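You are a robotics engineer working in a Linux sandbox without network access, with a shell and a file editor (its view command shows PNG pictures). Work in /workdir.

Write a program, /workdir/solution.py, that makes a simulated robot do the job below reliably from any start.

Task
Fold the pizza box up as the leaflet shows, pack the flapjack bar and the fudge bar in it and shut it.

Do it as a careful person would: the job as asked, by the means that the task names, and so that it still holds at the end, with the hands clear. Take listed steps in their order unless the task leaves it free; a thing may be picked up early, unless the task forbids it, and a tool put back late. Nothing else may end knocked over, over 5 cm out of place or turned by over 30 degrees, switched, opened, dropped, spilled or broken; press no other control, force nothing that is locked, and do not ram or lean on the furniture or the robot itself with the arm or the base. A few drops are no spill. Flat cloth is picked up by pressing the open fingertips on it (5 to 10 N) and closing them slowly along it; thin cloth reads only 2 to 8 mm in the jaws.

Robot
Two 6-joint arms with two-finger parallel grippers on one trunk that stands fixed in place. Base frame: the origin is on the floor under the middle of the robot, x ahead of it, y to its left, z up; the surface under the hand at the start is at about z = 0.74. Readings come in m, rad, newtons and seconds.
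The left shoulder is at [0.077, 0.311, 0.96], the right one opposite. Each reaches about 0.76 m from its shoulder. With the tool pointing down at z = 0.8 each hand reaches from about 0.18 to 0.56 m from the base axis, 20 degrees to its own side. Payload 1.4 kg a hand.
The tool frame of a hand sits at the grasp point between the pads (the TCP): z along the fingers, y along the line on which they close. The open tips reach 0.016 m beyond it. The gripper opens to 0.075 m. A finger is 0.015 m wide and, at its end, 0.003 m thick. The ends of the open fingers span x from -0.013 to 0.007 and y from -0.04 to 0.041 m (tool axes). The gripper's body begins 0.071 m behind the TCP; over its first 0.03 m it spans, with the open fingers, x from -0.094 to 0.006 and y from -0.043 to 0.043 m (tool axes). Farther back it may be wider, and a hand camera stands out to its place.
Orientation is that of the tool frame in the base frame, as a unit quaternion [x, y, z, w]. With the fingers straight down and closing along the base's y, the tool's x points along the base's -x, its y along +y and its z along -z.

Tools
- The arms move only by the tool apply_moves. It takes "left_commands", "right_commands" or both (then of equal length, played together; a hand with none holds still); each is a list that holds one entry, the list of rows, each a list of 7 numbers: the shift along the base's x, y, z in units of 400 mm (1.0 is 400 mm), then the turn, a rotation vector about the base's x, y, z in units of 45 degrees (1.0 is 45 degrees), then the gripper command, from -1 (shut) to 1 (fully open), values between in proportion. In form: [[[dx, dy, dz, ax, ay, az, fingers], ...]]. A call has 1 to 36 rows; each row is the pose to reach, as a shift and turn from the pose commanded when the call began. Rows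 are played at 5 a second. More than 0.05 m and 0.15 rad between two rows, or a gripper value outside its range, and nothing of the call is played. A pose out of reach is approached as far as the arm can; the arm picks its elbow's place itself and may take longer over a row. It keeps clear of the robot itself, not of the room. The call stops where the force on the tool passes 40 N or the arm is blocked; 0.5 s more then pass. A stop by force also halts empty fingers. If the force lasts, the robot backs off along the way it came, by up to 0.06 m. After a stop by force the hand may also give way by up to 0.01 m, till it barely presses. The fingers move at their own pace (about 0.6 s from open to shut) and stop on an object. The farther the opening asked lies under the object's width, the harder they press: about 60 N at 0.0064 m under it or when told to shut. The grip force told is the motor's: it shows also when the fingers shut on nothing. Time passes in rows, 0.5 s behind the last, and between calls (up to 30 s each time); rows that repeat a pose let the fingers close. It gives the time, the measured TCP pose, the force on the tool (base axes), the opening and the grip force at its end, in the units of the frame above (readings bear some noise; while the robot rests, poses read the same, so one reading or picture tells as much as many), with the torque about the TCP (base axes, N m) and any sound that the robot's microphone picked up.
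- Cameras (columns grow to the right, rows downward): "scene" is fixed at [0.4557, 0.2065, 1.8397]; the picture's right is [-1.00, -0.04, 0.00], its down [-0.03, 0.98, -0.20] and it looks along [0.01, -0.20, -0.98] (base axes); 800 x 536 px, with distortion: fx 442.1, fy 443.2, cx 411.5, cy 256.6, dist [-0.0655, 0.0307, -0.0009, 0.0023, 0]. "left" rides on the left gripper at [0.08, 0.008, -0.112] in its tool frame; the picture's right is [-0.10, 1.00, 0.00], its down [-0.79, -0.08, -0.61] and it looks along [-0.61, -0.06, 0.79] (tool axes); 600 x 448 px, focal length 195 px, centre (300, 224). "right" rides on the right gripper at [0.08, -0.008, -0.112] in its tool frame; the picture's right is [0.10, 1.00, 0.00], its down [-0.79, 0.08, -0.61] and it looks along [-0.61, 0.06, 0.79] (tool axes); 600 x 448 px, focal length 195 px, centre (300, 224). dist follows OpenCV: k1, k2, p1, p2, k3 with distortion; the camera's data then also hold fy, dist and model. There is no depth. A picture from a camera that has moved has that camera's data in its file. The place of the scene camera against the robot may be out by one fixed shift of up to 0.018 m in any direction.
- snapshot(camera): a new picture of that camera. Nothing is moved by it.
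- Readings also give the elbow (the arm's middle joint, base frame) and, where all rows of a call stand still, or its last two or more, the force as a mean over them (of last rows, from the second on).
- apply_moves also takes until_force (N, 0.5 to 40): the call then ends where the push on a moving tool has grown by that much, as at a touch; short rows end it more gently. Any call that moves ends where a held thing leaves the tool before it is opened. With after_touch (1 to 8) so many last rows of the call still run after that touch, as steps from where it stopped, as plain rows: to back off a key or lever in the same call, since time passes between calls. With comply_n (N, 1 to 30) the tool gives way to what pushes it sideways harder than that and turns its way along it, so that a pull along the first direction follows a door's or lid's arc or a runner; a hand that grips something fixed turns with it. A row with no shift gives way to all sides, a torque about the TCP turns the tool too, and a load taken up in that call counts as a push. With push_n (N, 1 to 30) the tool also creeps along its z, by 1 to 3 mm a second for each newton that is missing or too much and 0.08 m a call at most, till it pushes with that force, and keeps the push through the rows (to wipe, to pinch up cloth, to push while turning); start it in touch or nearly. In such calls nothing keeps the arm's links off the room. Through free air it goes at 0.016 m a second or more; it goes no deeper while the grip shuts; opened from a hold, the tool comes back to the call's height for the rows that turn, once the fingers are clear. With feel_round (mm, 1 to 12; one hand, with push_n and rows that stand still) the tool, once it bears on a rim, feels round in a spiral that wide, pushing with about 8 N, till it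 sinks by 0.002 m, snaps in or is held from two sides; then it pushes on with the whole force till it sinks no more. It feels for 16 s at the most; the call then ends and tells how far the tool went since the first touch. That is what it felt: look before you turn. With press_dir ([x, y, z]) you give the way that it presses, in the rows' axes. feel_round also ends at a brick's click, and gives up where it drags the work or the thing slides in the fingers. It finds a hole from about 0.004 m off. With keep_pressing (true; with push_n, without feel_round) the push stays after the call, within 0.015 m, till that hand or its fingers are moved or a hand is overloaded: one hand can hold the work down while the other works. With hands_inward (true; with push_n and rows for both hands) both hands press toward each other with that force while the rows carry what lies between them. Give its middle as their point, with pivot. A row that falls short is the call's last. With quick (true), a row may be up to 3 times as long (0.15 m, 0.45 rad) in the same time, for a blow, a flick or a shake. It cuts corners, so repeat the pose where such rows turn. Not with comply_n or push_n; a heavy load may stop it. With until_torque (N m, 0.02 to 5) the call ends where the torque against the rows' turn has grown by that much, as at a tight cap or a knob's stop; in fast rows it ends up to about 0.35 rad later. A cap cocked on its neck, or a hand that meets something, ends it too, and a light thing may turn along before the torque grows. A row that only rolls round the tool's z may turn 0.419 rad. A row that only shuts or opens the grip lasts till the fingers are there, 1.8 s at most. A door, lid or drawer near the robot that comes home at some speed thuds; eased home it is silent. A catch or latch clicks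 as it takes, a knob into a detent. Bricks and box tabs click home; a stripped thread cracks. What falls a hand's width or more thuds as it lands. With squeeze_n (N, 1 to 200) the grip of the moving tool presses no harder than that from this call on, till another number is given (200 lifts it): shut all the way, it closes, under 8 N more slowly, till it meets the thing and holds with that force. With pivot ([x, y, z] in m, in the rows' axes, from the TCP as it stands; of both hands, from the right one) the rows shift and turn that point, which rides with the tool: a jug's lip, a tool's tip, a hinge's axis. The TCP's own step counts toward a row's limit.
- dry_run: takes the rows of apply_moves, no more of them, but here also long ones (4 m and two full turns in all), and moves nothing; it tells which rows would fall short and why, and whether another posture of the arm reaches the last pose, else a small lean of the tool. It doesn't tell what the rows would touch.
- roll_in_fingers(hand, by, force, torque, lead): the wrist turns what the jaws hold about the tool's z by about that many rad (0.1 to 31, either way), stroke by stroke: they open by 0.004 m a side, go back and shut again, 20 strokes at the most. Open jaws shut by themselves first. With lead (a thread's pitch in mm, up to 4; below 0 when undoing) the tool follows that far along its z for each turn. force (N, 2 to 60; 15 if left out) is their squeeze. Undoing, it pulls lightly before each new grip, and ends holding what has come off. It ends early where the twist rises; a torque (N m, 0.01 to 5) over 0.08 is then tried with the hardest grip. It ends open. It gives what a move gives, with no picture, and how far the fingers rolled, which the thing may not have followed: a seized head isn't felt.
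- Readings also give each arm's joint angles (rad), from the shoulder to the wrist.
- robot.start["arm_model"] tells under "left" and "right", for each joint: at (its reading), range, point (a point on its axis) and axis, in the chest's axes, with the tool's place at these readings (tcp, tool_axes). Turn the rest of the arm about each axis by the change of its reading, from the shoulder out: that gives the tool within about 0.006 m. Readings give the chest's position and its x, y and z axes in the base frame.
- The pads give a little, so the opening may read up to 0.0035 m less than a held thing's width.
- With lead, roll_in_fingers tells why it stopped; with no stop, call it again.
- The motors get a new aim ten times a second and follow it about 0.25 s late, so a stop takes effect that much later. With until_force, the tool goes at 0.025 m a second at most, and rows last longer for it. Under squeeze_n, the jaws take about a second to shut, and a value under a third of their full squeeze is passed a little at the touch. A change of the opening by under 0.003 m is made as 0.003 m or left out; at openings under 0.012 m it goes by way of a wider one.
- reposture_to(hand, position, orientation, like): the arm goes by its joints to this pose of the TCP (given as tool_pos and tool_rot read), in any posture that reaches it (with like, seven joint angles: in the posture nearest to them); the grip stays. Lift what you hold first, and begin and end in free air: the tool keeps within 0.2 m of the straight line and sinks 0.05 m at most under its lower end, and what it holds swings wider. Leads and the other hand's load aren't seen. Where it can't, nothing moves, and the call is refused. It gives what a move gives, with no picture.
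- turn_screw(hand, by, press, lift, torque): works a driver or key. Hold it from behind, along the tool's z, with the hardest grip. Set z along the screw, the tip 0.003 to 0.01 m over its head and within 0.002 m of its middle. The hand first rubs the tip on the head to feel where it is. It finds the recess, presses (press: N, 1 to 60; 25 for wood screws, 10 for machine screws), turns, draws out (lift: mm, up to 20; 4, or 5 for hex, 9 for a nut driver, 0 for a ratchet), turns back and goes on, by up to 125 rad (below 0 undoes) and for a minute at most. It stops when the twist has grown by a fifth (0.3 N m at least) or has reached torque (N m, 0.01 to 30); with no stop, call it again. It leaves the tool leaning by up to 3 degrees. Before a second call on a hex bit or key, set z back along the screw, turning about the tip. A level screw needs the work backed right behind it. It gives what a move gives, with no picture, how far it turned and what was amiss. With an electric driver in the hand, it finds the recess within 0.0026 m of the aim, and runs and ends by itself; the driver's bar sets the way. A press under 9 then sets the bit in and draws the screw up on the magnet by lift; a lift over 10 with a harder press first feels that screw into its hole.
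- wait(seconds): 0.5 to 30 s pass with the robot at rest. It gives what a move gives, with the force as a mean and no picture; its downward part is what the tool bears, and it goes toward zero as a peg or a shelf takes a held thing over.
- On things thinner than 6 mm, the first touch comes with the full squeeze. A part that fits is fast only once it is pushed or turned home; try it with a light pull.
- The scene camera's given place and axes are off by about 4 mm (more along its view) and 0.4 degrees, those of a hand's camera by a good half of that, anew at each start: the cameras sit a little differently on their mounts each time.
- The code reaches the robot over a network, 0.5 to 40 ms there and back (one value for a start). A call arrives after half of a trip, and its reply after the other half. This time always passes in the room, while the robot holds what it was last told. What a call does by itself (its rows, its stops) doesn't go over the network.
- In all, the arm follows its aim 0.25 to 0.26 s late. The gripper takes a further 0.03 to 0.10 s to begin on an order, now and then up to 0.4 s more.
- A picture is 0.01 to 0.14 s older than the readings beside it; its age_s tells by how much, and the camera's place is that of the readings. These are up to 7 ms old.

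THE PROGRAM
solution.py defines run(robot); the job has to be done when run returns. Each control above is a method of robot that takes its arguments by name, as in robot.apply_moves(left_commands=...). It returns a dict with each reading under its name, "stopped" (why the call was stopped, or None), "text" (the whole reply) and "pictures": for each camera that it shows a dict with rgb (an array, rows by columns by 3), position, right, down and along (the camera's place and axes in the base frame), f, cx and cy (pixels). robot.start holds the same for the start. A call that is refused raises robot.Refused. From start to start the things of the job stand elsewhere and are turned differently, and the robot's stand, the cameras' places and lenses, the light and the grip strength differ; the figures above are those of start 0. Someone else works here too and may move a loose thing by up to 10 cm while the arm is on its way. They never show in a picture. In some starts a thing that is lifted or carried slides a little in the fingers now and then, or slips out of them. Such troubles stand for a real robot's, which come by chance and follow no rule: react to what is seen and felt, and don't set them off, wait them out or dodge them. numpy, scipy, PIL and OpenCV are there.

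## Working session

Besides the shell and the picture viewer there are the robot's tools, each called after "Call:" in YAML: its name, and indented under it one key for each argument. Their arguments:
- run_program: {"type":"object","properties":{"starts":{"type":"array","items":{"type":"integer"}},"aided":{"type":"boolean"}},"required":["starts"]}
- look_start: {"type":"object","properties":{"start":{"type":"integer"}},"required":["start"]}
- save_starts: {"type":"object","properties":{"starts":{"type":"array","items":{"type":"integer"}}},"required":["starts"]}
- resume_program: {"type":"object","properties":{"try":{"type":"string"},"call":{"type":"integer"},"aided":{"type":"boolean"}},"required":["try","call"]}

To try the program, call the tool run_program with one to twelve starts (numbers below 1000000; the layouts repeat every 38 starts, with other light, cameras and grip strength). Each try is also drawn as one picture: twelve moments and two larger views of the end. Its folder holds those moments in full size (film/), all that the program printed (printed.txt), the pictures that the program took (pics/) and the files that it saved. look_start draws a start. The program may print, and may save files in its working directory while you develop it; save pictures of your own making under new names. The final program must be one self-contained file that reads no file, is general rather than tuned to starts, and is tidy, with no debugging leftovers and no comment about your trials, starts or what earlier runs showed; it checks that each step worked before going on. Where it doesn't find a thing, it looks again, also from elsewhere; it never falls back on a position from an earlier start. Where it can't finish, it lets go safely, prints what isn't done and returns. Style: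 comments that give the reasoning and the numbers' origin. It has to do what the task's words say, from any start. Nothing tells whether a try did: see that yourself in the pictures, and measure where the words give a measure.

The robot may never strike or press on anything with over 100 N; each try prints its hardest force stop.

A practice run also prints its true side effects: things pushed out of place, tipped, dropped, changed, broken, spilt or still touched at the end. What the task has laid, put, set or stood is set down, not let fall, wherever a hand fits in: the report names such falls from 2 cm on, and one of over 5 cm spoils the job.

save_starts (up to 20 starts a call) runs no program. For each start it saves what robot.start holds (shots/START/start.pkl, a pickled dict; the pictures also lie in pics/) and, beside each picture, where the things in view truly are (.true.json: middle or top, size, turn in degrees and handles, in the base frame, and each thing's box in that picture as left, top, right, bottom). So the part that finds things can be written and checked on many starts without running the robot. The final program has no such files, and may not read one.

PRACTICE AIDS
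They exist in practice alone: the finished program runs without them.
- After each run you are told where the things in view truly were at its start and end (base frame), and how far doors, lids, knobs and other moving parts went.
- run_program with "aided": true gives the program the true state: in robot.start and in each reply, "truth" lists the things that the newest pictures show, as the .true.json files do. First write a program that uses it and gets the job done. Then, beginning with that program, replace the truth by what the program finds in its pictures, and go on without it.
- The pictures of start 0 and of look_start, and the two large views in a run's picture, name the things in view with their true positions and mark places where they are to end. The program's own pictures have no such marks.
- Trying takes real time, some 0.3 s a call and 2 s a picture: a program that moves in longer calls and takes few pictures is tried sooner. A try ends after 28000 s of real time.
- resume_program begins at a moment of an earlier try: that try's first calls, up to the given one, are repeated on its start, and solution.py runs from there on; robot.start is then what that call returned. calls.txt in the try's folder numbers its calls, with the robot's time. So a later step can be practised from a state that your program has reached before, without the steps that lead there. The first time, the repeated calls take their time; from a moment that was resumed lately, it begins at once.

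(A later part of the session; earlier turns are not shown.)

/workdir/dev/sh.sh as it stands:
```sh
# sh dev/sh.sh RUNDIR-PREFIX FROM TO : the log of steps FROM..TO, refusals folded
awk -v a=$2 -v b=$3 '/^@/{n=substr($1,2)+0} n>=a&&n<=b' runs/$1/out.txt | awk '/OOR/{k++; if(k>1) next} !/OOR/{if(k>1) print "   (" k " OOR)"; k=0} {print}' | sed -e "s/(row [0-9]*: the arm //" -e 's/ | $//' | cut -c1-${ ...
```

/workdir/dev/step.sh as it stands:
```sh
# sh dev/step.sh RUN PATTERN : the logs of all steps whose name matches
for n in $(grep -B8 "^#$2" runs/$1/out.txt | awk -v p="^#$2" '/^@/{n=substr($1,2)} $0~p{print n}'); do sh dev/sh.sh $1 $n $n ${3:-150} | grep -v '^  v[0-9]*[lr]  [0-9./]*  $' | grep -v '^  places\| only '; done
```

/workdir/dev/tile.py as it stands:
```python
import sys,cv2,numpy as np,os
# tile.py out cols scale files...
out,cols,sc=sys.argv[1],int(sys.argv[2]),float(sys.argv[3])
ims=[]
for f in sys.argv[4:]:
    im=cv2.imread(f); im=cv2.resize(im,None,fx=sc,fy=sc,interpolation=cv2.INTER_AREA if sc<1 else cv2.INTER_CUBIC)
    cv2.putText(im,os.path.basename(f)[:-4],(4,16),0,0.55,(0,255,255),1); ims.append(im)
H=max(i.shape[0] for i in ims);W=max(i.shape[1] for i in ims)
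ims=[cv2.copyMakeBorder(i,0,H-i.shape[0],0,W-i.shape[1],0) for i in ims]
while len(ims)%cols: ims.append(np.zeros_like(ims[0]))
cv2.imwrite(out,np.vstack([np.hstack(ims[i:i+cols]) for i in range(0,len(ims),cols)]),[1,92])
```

```bash
cd /workdir && cat src/f_fold.py
```

```text
KEEP,GIVE=0.65,12.
# flap: the crease it turns about, its length, where along the crease the fingers may go
FLAPS={'side+':('side+',53.,(-70,70)),'side-':('side-',53.,(-70,70)),'wing+':('wing+',45.3,(-285,-208)),'wing-':('wing-',45.3,(-285,-208)),
       'flap':('flap',44.9,(-52,52)),'inner':('top',59.2,(-24,24)),'front':('front',59.,(-60,60))}
def crease_frame(st,name,along=0):
    """A point of the crease, and the direction across it, away from the parent panel."""
    parent,p,d,_=PANELS[name]; R,t=st.frames()[parent]; d=np.array([*d,0.]); p=np.array([*p,0.])+abs(d[[1,0,2]])*along
    return t+R@p,R@d
def with_angles(st,angles):
    st=st.copy(); st.ang.update(angles); return st
def bent(name,angle): return {'top':angle/2,'inner':angle/2} if name=='inner' else {name:angle}
def bend(st,name): return st.ang['top']+st.ang['inner'] if name=='inner' else st.ang[name]
def arc(r,degrees): return r*heading(degrees)[:2]
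class Jaws:
    """A hand whose jaws close across a level crease. Places are (out from the crease, up from the card's middle); lean > 0 tips the hand the way the flap folds."""
    def __init__(s,st,crease,h,sign,along,pitch):
        s.h,s.sign=h,sign; s.p,out=crease_frame(st,crease,along); s.out=unit(out*[1,1,0]); s.axis=cross(s.out,Z); s.p[2]=TABLE+THICK/2
        y=s.out*sign; s.R=rot(y,pitch)@np.array([cross(y,-Z),y,-Z]).T; s.tip=TIP-X*10*ramp(s.R[2,0],-0.1,0.1)
    def pose(s,which,place,lean,w,f=(0,0),grip=None):
        """which: -1 puts the inner fingertip at the place, 1 the outer one, 0 the point between them."""
        return Pt(s.p+s.out*place[0]+Z*place[1],rot(s.axis,lean)@s.R,w,s.tip+Y*which*s.sign*w/2,s.out*f[0]+Z*f[1],grip)
    def pin(s,d,lean,w,press=0,grip=None,up=0,both=False):
        return s.pose(both-1,[-d,THICK/2+up]+arc(both*w/2,lean),lean,w,(0,-press),grip)
    def place(s,p): return np.array([(p-s.p)@s.out,p[2]-s.p[2]])
def rate(b,h,keys,other=None):
    """The worth of a hand's key poses: their least clearance, which counts for little beyond 12 mm."""
    m=np.inf
    for pt,card,touch in keys:
        m=min(m,b.spare(h,pt,card,touch,other))
        if m<-15: return m
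    return min(m,12)+0.1*min(m,40)
# ---------------------------------------------------------------- folding a flap with one hand
FLAT_LEAN,MOST_LEAN=-2.2,46.
def pinch_steps(L,d,start,goal,lean0=0.):
    """(flap angle, lean of the hand, opening) while one fingertip pins the card d inside the crease and the other carries the flap's edge round."""
    out=[]; A=np.array([-d,THICK/2]); lean=lean0
    for th in np.r_[np.arange(start,goal,1.),goal]:
        E=arc(L,th)-A; psi,far=azimuth(E),np.linalg.norm(E)
        if not out: overlap=far*np.sin(np.radians(psi-lean0))
        stuck=psi-np.degrees(np.arcsin(min(overlap/far,1)))
        lean=max(lean,min(max(min(stuck,lean+1) if th-lean<58 else lean0,th-78 if th>78 else lean0),MOST_LEAN))
        if lean>=MOST_LEAN and th-lean<40: out.append((th,lean,out[-1][2])); break
        w=max(far*np.cos(np.radians(psi-lean))+THICK/2*abs(np.sin(np.radians(th-lean))),0)
        if th>90+lean: w=(d*np.sin(np.radians(th))+THICK)/np.sin(np.radians(th-lean))
        out.append((th,lean,w))
    return np.array(out)
def farthest(name): return {'inner':28,'side+':36,'side-':36}.get(name,40)
def plan_pinch(b,st,name,draws=100):
    crease,L,span=FLAPS[name]; now=bend(st,name); touch=(name,crease,PANELS[crease][0])+('fear+','fear-')*(name=='inner')
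    cards=[Card(with_angles(st,bent(name,a))) for a in(now,max(now,45),135)]
    def score(h,sign,along,pitch):
        J=Jaws(st,crease,h,sign,along,pitch); d=OPEN-7-L
        keys=[(J.pin(d,MOST_LEAN,62,21),cards[1],touch),(J.pin(6,FLAT_LEAN,OPEN,27),cards[0],touch),(J.pin(20,0,OPEN,up=70),cards[0],touch),(J.pin(farthest(name),MOST_LEAN,20,21),cards[2],touch)]
        if name=='inner': keys=[(J.pin(10,42,60,21),cards[1],touch),*keys[1:3]]
        return rate(b,h,keys)-0.12*abs(pitch)-abs(along-np.mean(span))*0.02+min(b.room.on_table(J.p-J.out*15)-10,0)
    return search(score,list(HANDS),[1,-1],span,(-40,40),draws=draws)
def rest_angle(farthest): return KEEP*(farthest-GIVE)
def pinch_pass(b,name,how,goal,squeeze,hold):
    """Fold the flap toward `goal` once and let it go. Returns how far it can have gone."""
    crease,L,_=FLAPS[name]; st=b.est.box(); J=Jaws(st,crease,*how); h=J.h; now=max(bend(st,name),0); low=now<LOW; lean=FLAT_LEAN
    d=6 if low else min(OPEN-7-L*np.cos(np.radians(now)),farthest(name)); S=pinch_steps(L,d,now,goal,lean); w0=min(S[0,2]+(11 if low else 14),OPEN)
    high=L*np.sin(np.radians(now))+12; above=J.pin(d,lean,w0,up=high); press=24 if low else 21
    if np.linalg.norm(b.aim[h].point(above.at)-above.point())>60 or np.trace(b.aim[h].R.T@above.R)<2.8: b.travel(h,J.pin(d,lean,w0,up=high+20))
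    b.go(h,above,step=15,free=True,squeeze_n=200)
    off=(above.point()-b.here(h).point(above.at))*[0.7,0.7,0]
    def down(w,force,grip=None): return J.pin(d,FLAT_LEAN,w,force,grip,-3,low).but(off,grip=grip)
    rows=b.path(h,[down(w0,0)],step=12); rows+=rows[-1:]+between(rows[-1],down(w0,press+3*low),12); rows+=rows[-1:]
    rows+=between(rows[-1],down(S[0,2],press+3*low,S[0,2]-20),2.7); rows+=rows[-1:]*3
    caught=True
    if low:
        b.play({h:rows},again=2,squeeze_n=squeeze); rows=[]; rep(b,h,'catch'); caught=b.width(h)>L-9 and b.last[h+'_finger_force']>5
        if caught: d=max(b.width(h)+1-L,1); S=pinch_steps(L,d,now,goal,lean)
    if caught:
        t=np.r_[0,np.cumsum(np.maximum(abs(np.diff(S[:,1]))/np.where(S[1:,1]<(22 if low else 8),3.5,6),abs(np.diff(S[:,2]))/4))+1e-6]
        for k in np.linspace(0,t[-1],int(t[-1])+2)[1:]:
            th,lean,w=(np.interp(k,t,S[:,i]) for i in range(3)); grip=max(w-20+12*ramp(th,100,135),0)
            rows.append(J.pin(d,lean,w,press,grip,up=-3-lean/12).but(off*low,grip=grip))
        b.play({h:rows},again=2,carry_on=S[-1,0]>100,squeeze_n=squeeze); rep(b,h,'d%.0f %s'%(d,I(S[-1])))
        if b.last[h+'_finger_force']>3 or S[-1,0]>100: b.wait(hold)
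    high=max(high,L*np.sin(np.radians(min(rest_angle(S[-1,0]+20),90)))+14)
    b.go(h,J.pin(d,lean,OPEN,press*0.5),J.pin(d,lean*0.6*(not low),OPEN,3),J.pin(d,0,OPEN,up=high),step=15,spin=8,squeeze_n=200,again=1,carry_on=True)
    return S[-1,0]+(8 if low else 25) if caught else 25
LOW=10
def fold_flap(b,name,how,least,most=145):
    """Pinch the flap up, further each time, until it rests at `least` degrees."""
    def spread(low,high):
        low,high=low-4,max(high,low+5); top=0.2*(low+high)
        return {name:(low-top,high-top),'top':(top-3,top+3)} if name=='inner' else {name:(low,high)}
    h=how[0]; make_way(b,OTHER[h]); let_go(b,h)
    b.travel(h,Jaws(b.est.box(),FLAPS[name][0],*how).pin(15,0,OPEN,up=30+40*(name=='inner' or bend(b.est.box(),name)>15))); st=observe(b,h)
    for _ in range(5):
        now=bend(st,name)
        if now>=least: return
        goal,squeeze,hold=(50,17,2) if now<LOW else (70,10,2) if now<22 else (145,11,2 if now<38 else 4)
        b.outcomes=(spread(now,rest_angle(goal+25)),)
        b.outcomes=(spread(now,rest_angle(pinch_pass(b,name,how,min(goal,most),squeeze,hold))),); st=review(b,h)
# ---------------------------------------------------------------- holding the card down
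RIM=((89,89),(-55,55),52)
def hold_pose(st,h,u,v,z,tilt,side,roll,up=0,press=0):
    """Shut fingertips on the card, or a little apart on the front wall's rim, which then lies between them."""
    p=st.c+st.R@[u,v,THICK]; R=leaning(h,p,tilt,side,roll)
    return Pt(p+Z*(z+up),R,3*(z>0),TIP-X*10*ramp(R[2,0],-0.1,0.1),-Z*press)
def plan_hold(b,st,h,patch,cards,other,draws=100,press=18):
    """The best way for a hand to press somewhere on the patch (range of u, range of v, height). A hold that it has already is kept if it will do."""
    *spans,z=patch; touch=('front','top','inner','fear+','fear-','flap') if z else ('base','back','lid','front')
    def score(u,v,*lean):
        pt=hold_pose(st,h,u,v,z,*lean,press=press); m=rate(b,h,[(pt,cards[0],touch)],other); tilt=np.hypot(*lean[:2])
        if m>-15: m=min(m,rate(b,h,[(pt,c,touch) for c in cards[1:]]+[(pt.but(Z*(35 if z else 65),f=(0,0,0)),cards[0],())],other if z else None))
        return m-0.05*tilt-0.25*max(tilt-24,0)-0.01*abs(lean[2])-0.02*abs(v-np.mean(spans[1]))+min(b.room.on_table(pt.point())-20,0)
    now=b.holding.get(h)
    if now and now[2]==z and all(lo<=x<=hi for x,(lo,hi) in zip(now,spans)) and score(*now[:2],*now[3:])>4: return score(*now[:2],*now[3:]),now
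    value,(u,v,*lean)=search(score,*spans,(-30,40),(-30,30),(-100,100),draws=2*draws)
    return value,[u,v,z,*lean]
def best_pair(b,st,options,draws):
    """The best way to share the work: (score, working hand's arguments, holding hand's). Each option is a plan for the working hand: its score, its arguments, its key poses from where the work begins, and the patch to be held."""
    best=(-np.inf,None,None)
    for value,how,keys,patch in sorted(options,key=lambda f:-f[0]-2*(OTHER[f[1][0]] in b.holding)):
        if value<-15 and best[1] is None: best=(value,how,None)
        if value<max(best[0],-15) or best[0]>10: continue
        h=how[0]; q0,q1=(inverse(h,p.tcp,p.R) for p in(rest_pose(h),keys[0][0]))
        other=np.r_[b.bulk(h,*(k[0] for k in keys)),obstacle(*(arm_balls(h,q0+(q1-q0)*t,OPEN) for t in(0.4,0.7)))]
        held=plan_hold(b,st,OTHER[h],patch,list(dict.fromkeys(k[1] for k in keys)),other,draws)
        best=max(best,(min(value,held[0]+3),how,held[1]),key=lambda f:f[0])
    return best
def let_go(b,h):
    if h not in b.holding: return
    g=OTHER[h]; pt=b.aim[h].but(f=(0,0,0)); up=pt.but(Z*65)
    if apart(b.balls(h,up),b.bulk(g))<20: b.travel(g,rest_pose(g))
    del b.holding[h]; b.go(h,pt,up,step=20)
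def come_clear(b):
    """End all pushing, and lift both hands off the work together, so that neither gets in the other's way; then draw them apart."""
    b.holding={}; eased={}
    for h in HANDS: pt=b.here(h); eased[h]=pt.but(w=max(pt.w,20))
    lift=max(TABLE+85-min(pt.point(TIP)[2] for pt in eased.values()),0); near=apart(b.balls('left'),b.bulk('right'))<60
    raised={h:pt.but(Z*lift) for h,pt in eased.items() if near or lift>10 and pt.point(TIP)[2]<TABLE+75}
    parted={h:pt.but(unit((shoulder(h)-pt.tcp)*[1,1,0])*55) for h,pt in raised.items() if near}
    for poses in({h:eased[h] for h in raised},raised,parted):
        with suppress(Stuck):
            if poses: b.play({h:b.path(h,[pt],step=14) for h,pt in poses.items()},squeeze_n=200,again=1,carry_on=True)
def make_way(b,h):
    let_go(b,h)
    if not b.at_rest(h): b.travel(h,rest_pose(h))
def take_hold(b,h,how):
    """Have the other hand hold the box for hand h. 18 N on the card gives 10 N of friction, twice what a fold takes."""
    g=OTHER[h]; let_go(b,h)
    if b.holding.get(g)==how: return
    make_way(b,h); let_go(b,g); rim=how[2]>0; b.travel(g,hold_pose(b.est.box(),g,*how,up=35 if rim else 65)); st=observe(b,g)
    over=hold_pose(st,g,*how,up=7); shift=follow(b,g,[over],step=14,most=10)
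    if rim: shift=settle(b,g,over,shift,most=10)
    pt=hold_pose(st,g,*how,press=14 if rim else 18).but(shift*[1,1,0]); b.holding[g]=how; b.go(g,pt,pt,pt,again=1); rep(b,g,'hold')
def follow(b,h,pts,shift=None,step=9,most=25,**kw):
    """Go through the poses, aiming off by `shift`; return the shift that also makes up for the error now left."""
    shift=np.zeros(3) if shift is None else shift
    b.go(h,*(p.but(shift,grip=p.grip) for p in pts),step=step,again=1,carry_on=True,**kw); err=pts[-1].point()-b.here(h).point(pts[-1].at); b.err=err; b.err_t=b.last['time_s']
    shift=shift+0.9*err; return shift*min(1,most/np.linalg.norm(shift))
def settle(b,h,pt,shift,times=2,**kw):
    for _ in range(times):
        if np.linalg.norm(b.err)>2.5: shift=follow(b,h,[pt,pt],shift,**kw)
    return shift
# ---------------------------------------------------------------- folding a flap with two hands
def scoop_pose(J,L,angle,start,lean,gap=0,force=(0,0),w=34):
    """The outer pad behind a flap that stood at `start`: the flap's edge bears on the pad until the flap is the steeper of the two, then the fingertip bears on the flap. `force` is (toward the crease, round it)."""
    face=max(angle,90+lean); overlap=np.interp(angle,[35,80],[min(L*np.sin(np.radians(start))+THICK/2,14),14])
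    tip=arc(L,angle)-arc(overlap,face)+arc(THICK/2*np.cos(np.radians(face-angle))+3*ramp(angle,95,150),face-90)
    return J.pose(1,tip+[gap,0],lean,w,arc(-force[0],angle)+arc(force[1],angle+90))
def plan_scoop(b,st,name,goal,draws=100):
    crease,L,span=FLAPS[name]; now=st.ang[name]; cards=[Card(with_angles(st,{name:a})) for a in(now,min(goal,100),goal)]; touch=(name,PANELS[name][0])
    def keys(h,sign,along,pitch,lean):
        J=Jaws(st,crease,h,sign,along,pitch); first=scoop_pose(J,L,now,now,lean,gap=9)
        return [(first.but(Z*45),cards[0],()),(first,cards[0],touch),(scoop_pose(J,L,min(goal,100),now,lean),cards[1],touch),(scoop_pose(J,L,goal,now,lean),cards[2],touch)]
    def plan(h,part):
        def score(sign,along,pitch,lean): return rate(b,h,keys(h,sign,along,pitch,lean))-0.06*abs(pitch)-0.05*abs(lean+12)-0.2*max(45-now+lean,0)
        value,how=search(score,[1,-1],part,(-40,40),(-30,15),draws=draws//2)
        lo,hi=(-75,125 if st.ang['front']<5 else 60) if name[0]=='s' else (-290,-165)
        return value,[h]+how,keys(h,*how),((max(how[1]-reach,lo),min(how[1]+reach,hi)),(-68,68),0)
    cuts=np.linspace(*span,4); reach=110 if name[0]=='s' else 60
    return best_pair(b,st,[plan(h,tuple(cuts[i:i+2])) for h in HANDS for i in range(3)],draws)
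def scoop(b,name,plan,goal,force=0,seconds=5):
    """Push a flap that stands ajar round to `goal` and keep it there, while the other hand holds the box."""
    _,(*how,lean),hold=plan; h=how[0]; crease,L,_=FLAPS[name]; take_hold(b,h,hold)
    st=b.est.box(); now=st.ang[name]; b.travel(h,scoop_pose(Jaws(st,crease,*how),L,now,now,lean,gap=9).but(Z*45))
    st=observe(b,h); J=Jaws(st,crease,*how); begin=now=max(st.ang[name],0); free=min(goal,130)
    def pose(a,**k): return scoop_pose(J,L,a,now,lean,**k)
    def pushing(a): return pose(a,force=(np.interp(a,[25,60],[2,0]),np.interp(a,[0,90,150],[1,2.5,4])*min(0.3+(a-now)/40,1)))
    b.outcomes=({name:(max(now-5,20),105),**{n:(-50,8) if force else (st.ang[n]-6,st.ang[n]+6) for n in HINGES if PANELS[n][0]==name}},)
    shift=follow(b,h,[pose(now,gap=9)],step=14)
    for end in([85] if begin<70<95<free else [])+[free]:
        rows=[pushing(a) for a in np.linspace(begin,end,int(abs(end-begin)/8)+2)]; shift=follow(b,h,rows,shift*0.7,most=12); begin=end; rep(b,h,'at%d'%end)
    if goal>free:
        rows=[pushing(a) for a in np.linspace(free,goal,4)[1:]]
        if force:
            rows=[rows[0].but(shift*[1,1,0],f=-J.out*4.5-Z*4)]
            for down in range(8,force+1,4):
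                pt=pose(goal).but(shift*[1,1,0],f=-J.out*7-Z*down); b.go(h,*rows,pt,pt,step=6,again=1); rows=[]; rep(b,h,str(down))
                if b.here(h).point(pt.at)[2]<pt.point()[2]+1: break
        else: settle(b,h,rows[-1],follow(b,h,rows,shift*0.7,step=6,most=12),most=14)
    b.wait(seconds); rep(b,h,'held')
    back=min(max(rest_angle(goal),now),85); b.go(h,*[pose(a,force=(0,(a-100)/15)) for a in(130,105) if a<goal],pose(back,gap=6),pose(back,gap=6).but(Z*50),step=14,again=1,carry_on=True)
    review(b,h)
# ---------------------------------------------------------------- the ears
SHUT=BALLS[BALLS[:,4]!=0]
EAR_ARM=45.
def ear_touch(st,name,angle,h,tilt,side,roll,low,twist,lead):
    """Shut fingers against the outer face of an ear: the fingertip's place, the tool's axes, the way to push, and where on the ear they bear (from its crease, above the side's)."""
    su,sv=(1 if name[0]=='f' else -1),(1 if name[-1]=='+' else -1); F,t=with_angles(st,{name:angle}).frames()[name]; push=unit(F[:,2]*[1,1,0])
    R=rot(cross(push,Z),lead)@rot(Z,su*sv*twist*(70-angle))@leaning(h,st.c+st.R@[88.2*su,86.6*sv,0],tilt,side,roll)
    L=(SHUT[:,:3]-TIP+4*X)@R.T@F; r=SHUT[:,3]; along,up=EAR_ARM+su*L[:,0],low+sv*L[:,1]
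    deep=np.where((along<60+0.7*r)&(up<51+0.7*r),L[:,2]+r,-99); i=deep.argmax(); soft=np.exp((deep-deep[i])/1.5)
    return t+F@[(88.2+EAR_ARM)*su,(86.6+low)*sv,-deep[i]-THICK/2],R,push,soft@along/soft.sum(),soft@up/soft.sum(),deep[i]
def ear_pose(st,name,angle,*how,gap=0,up=0,push=0):
    p,R,n=ear_touch(st,name,angle,*how)[:3]; p[2]=max(p[2],TABLE+12)
    return Pt(p-n*gap+Z*up,R,0,TIP-4*X,n*push)
def plan_ear(b,st,name,goal=142,draws=100):
    touch=(name,'base','back','front'); start=st.ang[name]; stages=[a for a in(15,65,110,goal) if a>start]; cards=[Card(with_angles(st,{name:a})) for a in(start,*stages)]
    def keys(*how): return [(ear_pose(st,name,start,*how,gap=9,up=60),cards[0],()),(ear_pose(st,name,start,*how,gap=4),cards[0],touch),*((ear_pose(st,name,a,*how),c,touch) for a,c in zip(stages,cards[1:]))]
    def tipping(*how):
        """A push high on the ear and near its crease tips the side wall. Early in the sweep that jams the ear's corner on the floor, late it bends the wall back out."""
        bear=np.array([ear_touch(st,name,a,*how)[3:] for a in(max(start,10),130)])
        return [16*(start<45),6]@np.maximum(bear[:,1]/np.maximum(bear[:,0],10)-0.45,0)+0.25*np.maximum(bear[:,2]-12,0).sum()
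    def plan(h):
        score,how=search(lambda *x:rate(b,h,keys(h,*x))-tipping(h,*x)-0.04*np.hypot(*x[:2]),(-20,45),(-35,35),(-100,100),(11,28),(0,0.9),(0,25),draws=draws*3//2)
        return score,[h]+how,keys(h,*how),RIM if st.ang['front']>60 else ((-125,60) if name[0]=='f' else (-60,125),(-65,65),0)
    return best_pair(b,st,[plan(h) for h in HANDS],draws)
def fold_ear(b,name,plan,goal,seconds):
    """Sweep an ear round to `goal` with shut fingers, while the other hand holds the box."""
    _,how,hold=plan; h=how[0]; side=PANELS[name][0]; take_hold(b,h,hold)
    st=b.est.box(); b.travel(h,ear_pose(st,name,st.ang[name],*how,gap=9,up=60)); st=observe(b,h); start=last=st.ang[name]
    def pose(a,**k): return ear_pose(st,name,a,*how,**k)
    b.outcomes=({name:(start-10,125),**({} if b.locked else {side:(st.ang[side]-13,st.ang[side]+5)})},)
    shift=follow(b,h,[pose(start,gap=9,up=60),pose(start,gap=9,up=3)],step=14,most=10)
    for end in(a for a in(50,goal) if a>start):
        rows=[pose(a,push=0.5+1.5*max(a,0)/140,up=np.interp(a,[0,70,140],[0,4,-1])) for a in np.linspace(last,end,int((end-last)/10)+2)]
        shift=follow(b,h,rows,shift*0.7,step=15,most=10); last=end; rep(b,h,'at%d'%end)
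        if np.linalg.norm(b.err)>22: break
    else: settle(b,h,rows[-1],shift,most=12); b.wait(seconds); rep(b,h,'held')
    back=min(last-45,80); b.go(h,*(pose(a,push=1) for a in(140,120,100) if a<last-10),pose(back,gap=3,up=3),pose(back,gap=3,up=62),step=14,again=1,carry_on=True)
    review(b,h)
# ---------------------------------------------------------------- the front wall
def curled(total):
    """The three creases of the front as the inner wall goes round."""
    front=np.interp(total,[35,70,110,150,180,210,270],[0,10,42,72,82,87,90]); top=min(0.52*(total-front),90)
    return {'front':front,'top':top,'inner':total-front-top}
def curl_pose(J,total,scoop,gap=0):
    """The inner fingertip behind the inner wall, until that has come up and leans over the ears."""
    a=curled(total); under=max(total,104+scoop)
    tip=arc(53,a['front'])+arc(6.9,a['front']+a['top'])+arc(52.3,total)-arc(np.interp(total,[80,125],[24,20]),under)+arc(np.interp(total,[100,170],[3.5,1.3]),under-90)
    if tip[1]<0.5: tip+=arc((0.5-tip[1])/np.sin(np.radians(under)),under)
    force=[np.interp(total,[30,70,110,148],v) for v in([0,-3,-3,-2.5],[0,1.2,-0.3,-2])]
    return J.pose(-1,tip+[gap,0],np.interp(total,[85,140],[scoop,-15]),np.interp(total,[100,150],[0,62]),force)
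# total angle: the inner fingertip's place (out, up), the opening and the force (out, up)
OVER={158:(-35,76,62,-3,-2),168:(-28,68,62,0.5,-3),183:(-27,58,55,1,-5),205:(-30,45,40,1,-6)}
def over_pose(J,total):
    """The fingertip slides out along the inner wall for a long lever, then draws the front wall back off the ears, which it would jam, and presses down."""
    out,up,w,*force=OVER[total]; return J.pose(-1,(out,up),-15,w,force)
ROLLED={'front':90,'top':82,'inner':97,'side+':89,'side-':89,'fear+':90,'fear-':90}
UNROLLED=(((84,94),(73,83),(95,105)),((74,92),(25,55),(85,120)),((38,66),(10,22),(20,85)),((10,40),(8,18),(15,55)))
def plan_press(b,st,h,other,draws=100):
    st=with_angles(st,ROLLED); return plan_hold(b,st,h,((88,88),(-68,68),52),[Card(st)],other,draws,26)
def curled_up(st): return bend(st,'inner')>75
def wedged(st): return st.ang['front']>75 and st.ang['front']+bend(st,'inner')>215
def plan_roll(b,st,draws=100):
    touch=('front','top','inner','fear+','fear-'); cards=[Card(st)]+[Card(with_angles(st,curled(a))) for a in(110,158,205,270)]
    def keys(h,sign,along,pitch,scoop):
        J=Jaws(st,'front',h,sign,along,pitch); first=roll_start(J,st,scoop); poses=curl_pose(J,110,scoop),over_pose(J,158),over_pose(J,205),J.pose(1,(1.3,16),0,35)
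        return [(first.but(Z*50),cards[0],()),(first,cards[0],touch)]+[(pt,c,touch) for pt,c in zip(poses,cards[1:])][2*curled_up(st):]
    def plan(h,span):
        def worth(sign,along,pitch,scoop): return rate(b,h,keys(h,sign,along,pitch,scoop))-0.1*abs(pitch+20*sign*np.sign(along))-0.1*(scoop+40)-0.08*(45-abs(along))
        score,how=search(worth,[1,-1],span,(-40,40),(-40,-22),draws=draws*2//3)
        if score>-15: score=min(score,plan_press(b,st,OTHER[h],b.bulk(h,Jaws(st,'front',h,*how[:3]).pose(0,(-3,10),0,9)),draws//2)[0]+3)
        return score,[h]+how,keys(h,*how),((-42,10),(-65,65),0)
    return best_pair(b,st,[plan(h,span) for h in HANDS for span in((-45,-20),(20,45))],draws)
def upright_pose(J,front,start,scoop,**kw):
    """The outer pad stands the front wall up; the curled inner wall, 58 mm long, passes between the jaws."""
    return scoop_pose(J,53,front,start,max(scoop,-28),w=70,**kw)
def roll_start(J,st,scoop):
    """Where the fingers begin: before the inner wall's edge, or astride the front if an earlier go has left it curled."""
    if curled_up(st): return upright_pose(J,st.ang['front'],st.ang['front'],scoop,gap=16)
    if st.ang['front']<30: return curl_pose(J,st.ang['front']+bend(st,'inner'),scoop,gap=18).but(f=(0,0,0))
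    return curl_pose(J,118,scoop,gap=18).but(f=(0,0,0))
def roll_over(b,plan):
    """Carry the inner wall's edge up, over the ears and down, then seat its tabs."""
    _,(*how,scoop),hold=plan; h=how[0]; take_hold(b,h,hold)
    st=b.est.box(); b.travel(h,roll_start(Jaws(st,'front',*how),st,scoop).but(Z*50)); st=observe(b,h)
    J=Jaws(st,'front',*how); last=min(st.ang['front']+bend(st,'inner'),118); clicks=max(b.clicks+1,2); loose={n:(72,92) for n in ROLLED if n[-1] in'+-'}
    b.outcomes=tuple({**dict(zip(('front','top','inner'),ranges)),**loose} for ranges in UNROLLED)
    shift=follow(b,h,[roll_start(J,st,scoop)],step=14)
    if curled_up(st):
        now=st.ang['front']; shift=follow(b,h,[upright_pose(J,a,now,scoop,force=(0,2)) for a in np.linspace(now,90,7)],shift*0.7,step=5,most=12,squeeze_n=20); rep(b,h,'upright')
    else:
        for a in(a for a in(80,115,140) if a>last):
            shift=follow(b,h,[curl_pose(J,t,scoop) for t in np.linspace(last,a,6)[1:]],shift*0.7,step=8 if a<100 else 4,most=12,squeeze_n=20); rep(b,h,str(a)); last=a
        pt=over_pose(J,158); shift=settle(b,h,pt,follow(b,h,[pt,pt],shift*0.7,step=4,most=16),1,most=16); shift-=J.out*(shift@J.out); rep(b,h,'158')
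    for a in(168,183,205)[2*curled_up(st):]: shift=follow(b,h,[over_pose(J,a)]*2,shift*0.7,step=3,most=12); rep(b,h,str(a))
    if b.err[2]<-7: b.go(h,*[b.aim[h].but(f=J.out*5-Z*14)]*3,step=3,again=1,carry_on=True); rep(b,h,'harder')
    heard=b.clicks; close_wall(b,h,J,shift*[1,1,0])
    if b.width(h)<5: b.outcomes=b.outcomes[2:]
    try: seat_tabs(b,h,J,clicks)
    finally:
        if b.clicks>=heard+2: b.locked=True; b.est.fix(ROLLED); b.outcomes=({},)
    b.go(h,*[b.here(h).but(w=26 if b.locked else 60)]*2,squeeze_n=200,again=1,carry_on=True); come_clear(b); make_way(b,OTHER[h]); st=review(b,h)
    if b.clicks>=2 and st.ang['front']+bend(st,'inner')>258: b.locked=True; b.est.fix(ROLLED)
def close_wall(b,h,J,shift):
    """Work the jaws down over the double wall and squeeze it, in turns. Fingertips on the floor would jam, so they are lifted off it first."""
    for down in(10,16,22):
        wedge=[J.pose(1,(1.3,z),lean,35,(-1,-down*part)).but(shift) for z,lean,part in((34,-10,0.5),(22,-5,1),(16,0,1),(16,0,1))]
        b.go(h,*wedge,step=4,again=3,carry_on=True,squeeze_n=20); rep(b,h,'down'); deep=J.place(b.here(h).point(J.tip))[1]<20
        if deep: b.go(h,*[J.pose(1,(1.3,16),0,35).but(shift/2)]*3,again=1,carry_on=True); rep(b,h,'up')
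        b.go(h,*[J.pose(1,(1.3,16),0,9,(0,0 if deep else -6)).but(shift/2,grip=0)]*6,step=5,again=2,carry_on=True,squeeze_n=55); rep(b,h,'hard')
        if b.width(h)<13: break
def seat_tabs(b,h,J,clicks):
    """Squeeze the double wall until the tabs are over their slots, and have the other hand press them in."""
    if not 5<b.width(h)<16: return
    g=OTHER[h]; clamp=J.pose(0,(J.place(b.here(h).point(J.tip))[0],10),0,9,(0,-8))
    for n,a in ROLLED.items(): b.est.expect(n,a,2)
    b.go(h,clamp,clamp,clamp,again=1,carry_on=True,squeeze_n=200); rep(b,h,'eased')
    pt=b.aim[g].but(f=(0,0,0)); del b.holding[g]; b.go(g,pt,pt.but(Z*65),step=20); value,how=plan_press(b,b.est.box(),g,b.bulk(h),200); log('press %.0f'%value,I(how))
    b.est.loosen(place=5,yaw=1.5); b.travel(g,hold_pose(b.est.box(),g,*how,up=35)); st=observe(b,g,steady=False)
    for u in(88.5,91.5,86,90):
        over=hold_pose(st,g,u,*how[1:],up=7); shift=settle(b,g,over,follow(b,g,[over],step=14,most=10),most=10)*[1,1,0]
        for f in(15,30):
            pt=hold_pose(st,g,u,*how[1:],press=f).but(shift); b.go(g,pt,pt,pt,again=2,carry_on=True); rep(b,g,str(f))
            if b.here(g).point(pt.at)[2]<TABLE+40: break
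        b.wait(1.5)
        if b.clicks<clicks: b.go(h,*[clamp.but(w=14)]*3,again=1,carry_on=True); rep(b,h,'loose')
        if b.clicks>=clicks: return b.go(g,over)
        b.go(h,*[clamp]*3,again=2,carry_on=True); b.go(g,b.here(g).but(Z*(over.point()[2]-b.here(g).point(over.at)[2])),over,again=2,carry_on=True)
```

```bash
cd /workdir && sh dev/step.sh 081_start22 shut 170 | head -60
```

```text
@37 1400.0
#shut the lid 12:r,-1,4,-22,-40 hold 89,0,52,12,-21,22 t1400 cpu343
  v124l  0.83/213  ERR flap:62~2
    hold l 92,2,54 e 4,3,-1 F 0,2,16 w4/0
  v125r  0.55/46  ERR flap:62~2
    under r -296,4,37 e 0,-1,-1 F -1,-3,-2 w0/41
    40 r -248,4,111 e 2,-1,2 F -1,2,-1 w0/41 | back=40 lid=0 flap=50
    70 r -159,6,172 e -1,2,-1 F -4,5,-1 w0/41 | back=66 lid=5
    110 r -69,4,133 e -4,0,-3 F -5,3,1 w0/41 | back=90 lid=16
    130 r -44,5,115 e -2,1,-1 F -5,2,1 w0/41 | lid=37
    156 r -14,4,91 e 5,-1,4 F -2,1,2 w0/41 | lid=61 B443,70,81
tuck 13:1,0,-11
  v126l  0.75/119  ERR flap:61~3
    on l 108,0,97 e 1,-1,0 F 1,0,-1 w0/45
    0.5 l 86,1,80 e 2,1,-4 F 3,1,1 w0/44 | flap=77
    1 l 65,2,71 e 2,1,-6 F 3,0,-1 w0/45 | flap=109
    set l 62,1,77 e -1,0,0 F 2,1,-4 w0/45 | lid=58 flap=115
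    in l 70,2,65 e -5,4,-6 F 0,1,0 w0/44 | lid=64 flap=112 B446,75,82
    in r -13,1,87 e 9,-4,19 F -5,3,7 w0/41
    deeper r -9,-1,82 e 12,-6,22 F -6,3,10 w0/41 | lid=67 flap=118
    home r -17,1,55 e 4,-4,3 F -3,3,12 w0/41 | lid=86 flap=38
@39 1499.6
#shut the lid 13:r,-1,0,0,-40 hold 89,1,52,4,-24,16 t1500 cpu349
  v130l  0.78/209  ERR flap:57~4 bear+:95~3
    hold l 92,3,54 e 4,3,-1 F 0,-3,15 w3/4
  v131r  0.80/85  ERR bear+:95~3
    under r -79,0,150 e -1,0,0 F -3,4,0 w0/45 | back=57
    110 r -63,1,138 e 2,1,2 F -3,5,1 w0/44 | back=60 lid=60
    130 r -56,-1,135 e -14,-1,19 F -13,6,9 w0/44 | back=62 bear+=98
    156 r -10,-6,98 e 8,-6,11 F -5,3,5 w0/44 | back=64 bear+=103 bear-=102 B461,145,82
tuck 13:1,0,-10
  v132l FAIL 0.33/67 lid=59 ERR B-14,-70,0 back:90~3 lid:66~3 bear+:95~3 bear-:90~3
tuck: the box is not as expected
```

```bash
cd /workdir && ls runs/081_start22/v12[7-9]*.jpg && python3 dev/tile.py view/a.jpg 3 0.6 runs/081_start22/v126*.jpg runs/081_start22/v127*.jpg runs/081_start22/v128*.jpg; cat dev/off.py; grep -n "def hide" -A12 src/c_see.py
```

```text
runs/081_start22/v127_left.jpg
runs/081_start22/v128_right.jpg
runs/081_start22/v129_right.jpg
import pickle,glob,json,sys,time
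exec(''.join(open(f).read() for f in sorted(glob.glob('/workdir/src/[a-y]_*.py'))))
np.set_printoptions(suppress=True,linewidth=200,precision=1)
I=lambda v:','.join('%.0f'%x for x in np.ravel(v))
log=lambda *a:None
LAY=pickle.load(open('/workdir/dev/layouts.pkl','rb')); LAY[14]['edge']=(0,175); LAY[29]['edge']=(-45,172); LAY[34]['edge']=(-45,122); LAY[27]['edge']=(-45,125)
class R0: pass
def body(k):
    r=R0(); r.start=pickle.load(open(f'/workdir/shots/{k}/start.pkl','rb')); b=Body(r); L=LAY[k]; b.room=Room(L['edge'],L['leaf'],dict(L['bars']))
    b.est.x[:2]=L['box'][:2]; b.est.x[5]=np.radians(L['box'][2]); b.aim={h:rest_pose(h) for h in HANDS}; return b
def fmt(r): return '%.0f:'%r[0]+','.join(x[0] if isinstance(x,str) else I(x) for x in r[1])
def at(place,ang={}): return State([*place[:2],TABLE],rot(Z,place[2]),ang)
def load(path):
    b=Body.__new__(Body); d,e,aim=pickle.load(open('/workdir/runs/'+path+'.pkl','rb')); b.__dict__.update(d)
    r=Room.__new__(Room); r.keep_out=[]; r.__dict__.update(b.room); b.room=r
    b.est=Belief.__new__(Belief); b.est.__dict__.update(e); b.aim={}
    for h,a in aim.items(): b.aim[h]=Pt.__new__(Pt); b.aim[h].__dict__.update(a)
    return b
def why(b,h,pt,card,touch=None,other=None,bar=None):
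    "what limits a pose"
    q=inverse(h,pt.tcp,pt.R); P=arm_balls(h,q,pt.w); q=b.est.joints(h,pt.tcp,pt.R); m=150*(np.minimum(q-Q_LOW,Q_HIGH-q)-[0.05,0.05,0,0.1,0.15,0.1])
    out={'j%d'%(m.argmin()+1):m.min(),'elbow':150*(2.45-q[2]),'reach':2*(502-span(q))}
    gaps=card.gaps(P)-CARD_MARGIN; table=P[:,2]-TABLE-RADII-10*~SOFT
    if touch is not None:
        for n in touch: gaps[NAMES.index(n),SOFT]=np.inf
        table[DEPTH<25]=np.inf
    i,j=np.unravel_index(gaps.argmin(),gaps.shape); out['%s@%d'%(NAMES[i],DEPTH[j])]=gaps.min(); out['table@%d'%DEPTH[table.argmin()]]=table.min()
    solid=(beyond(P,b.room.solids(bar))-RADII[:,None]).min(0)-[14,20,6,6][:len(b.room.solids(bar))]; out[['chest','leaf','bar','bar'][solid.argmin()]]=solid.min()
    if other is not None: out['other']=min(apart(P,other)-6,apart(arm_balls(h,q+pressing(h,q,pt),pt.w),other)-10)
    if np.linalg.norm(pt.f)>5: out['lag']=500*(MOST_LAG-abs(pressing(h,q,pt)[1]))
    return ' '.join('%s:%.0f'%(k,v) for k,v in sorted(out.items(),key=lambda f:f[1])[:2])
17:    def hide(s,centres,radii):
18-        """Mark where the balls of an arm show; its dark faces take on the card's colour, so colour alone doesn't tell."""
19-        depth=(centres-s.p)@s.R[:,2]; ok=depth>np.maximum(radii+10,0.3*np.linalg.norm(centres-s.p,axis=1))
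20-        for (x,y),r in zip(s.px(centres[ok]),radii[ok]*s.pic['f']/depth[ok]): cv2.circle(s.grey,(round(x),round(y)),round(r+2),1,-1)
21-    def ground(s,q):
22-        """Where the rays through these pixels meet the table's plane."""
23-        rays=np.c_[(q-[s.pic['cx'],s.pic['cy']])/s.pic['f'],np.ones(len(q))]@s.R.T; return s.p+rays*((TABLE-s.p[2])/np.minimum(rays[:,2:],-1e-3))
24-    def telling(s,q):
25-        """Whether an edge would show at these pixels: not next to an arm, nor against the floor, which may have the card's colour."""
26-        return (bil(s.grey,q[None])[0]<0.5)&(s.room is None or s.room.on_table(s.ground(q))>0)
27-    def px(s,P): return pix(s.pic,(P-s.p)@s.R)
28-    def inside(s,q,m=2):
29-        H,W=s.card.shape; return (q[...,0]>m)&(q[...,0]<W-1-m)&(q[...,1]>m)&(q[...,1]<H-1-m)
```

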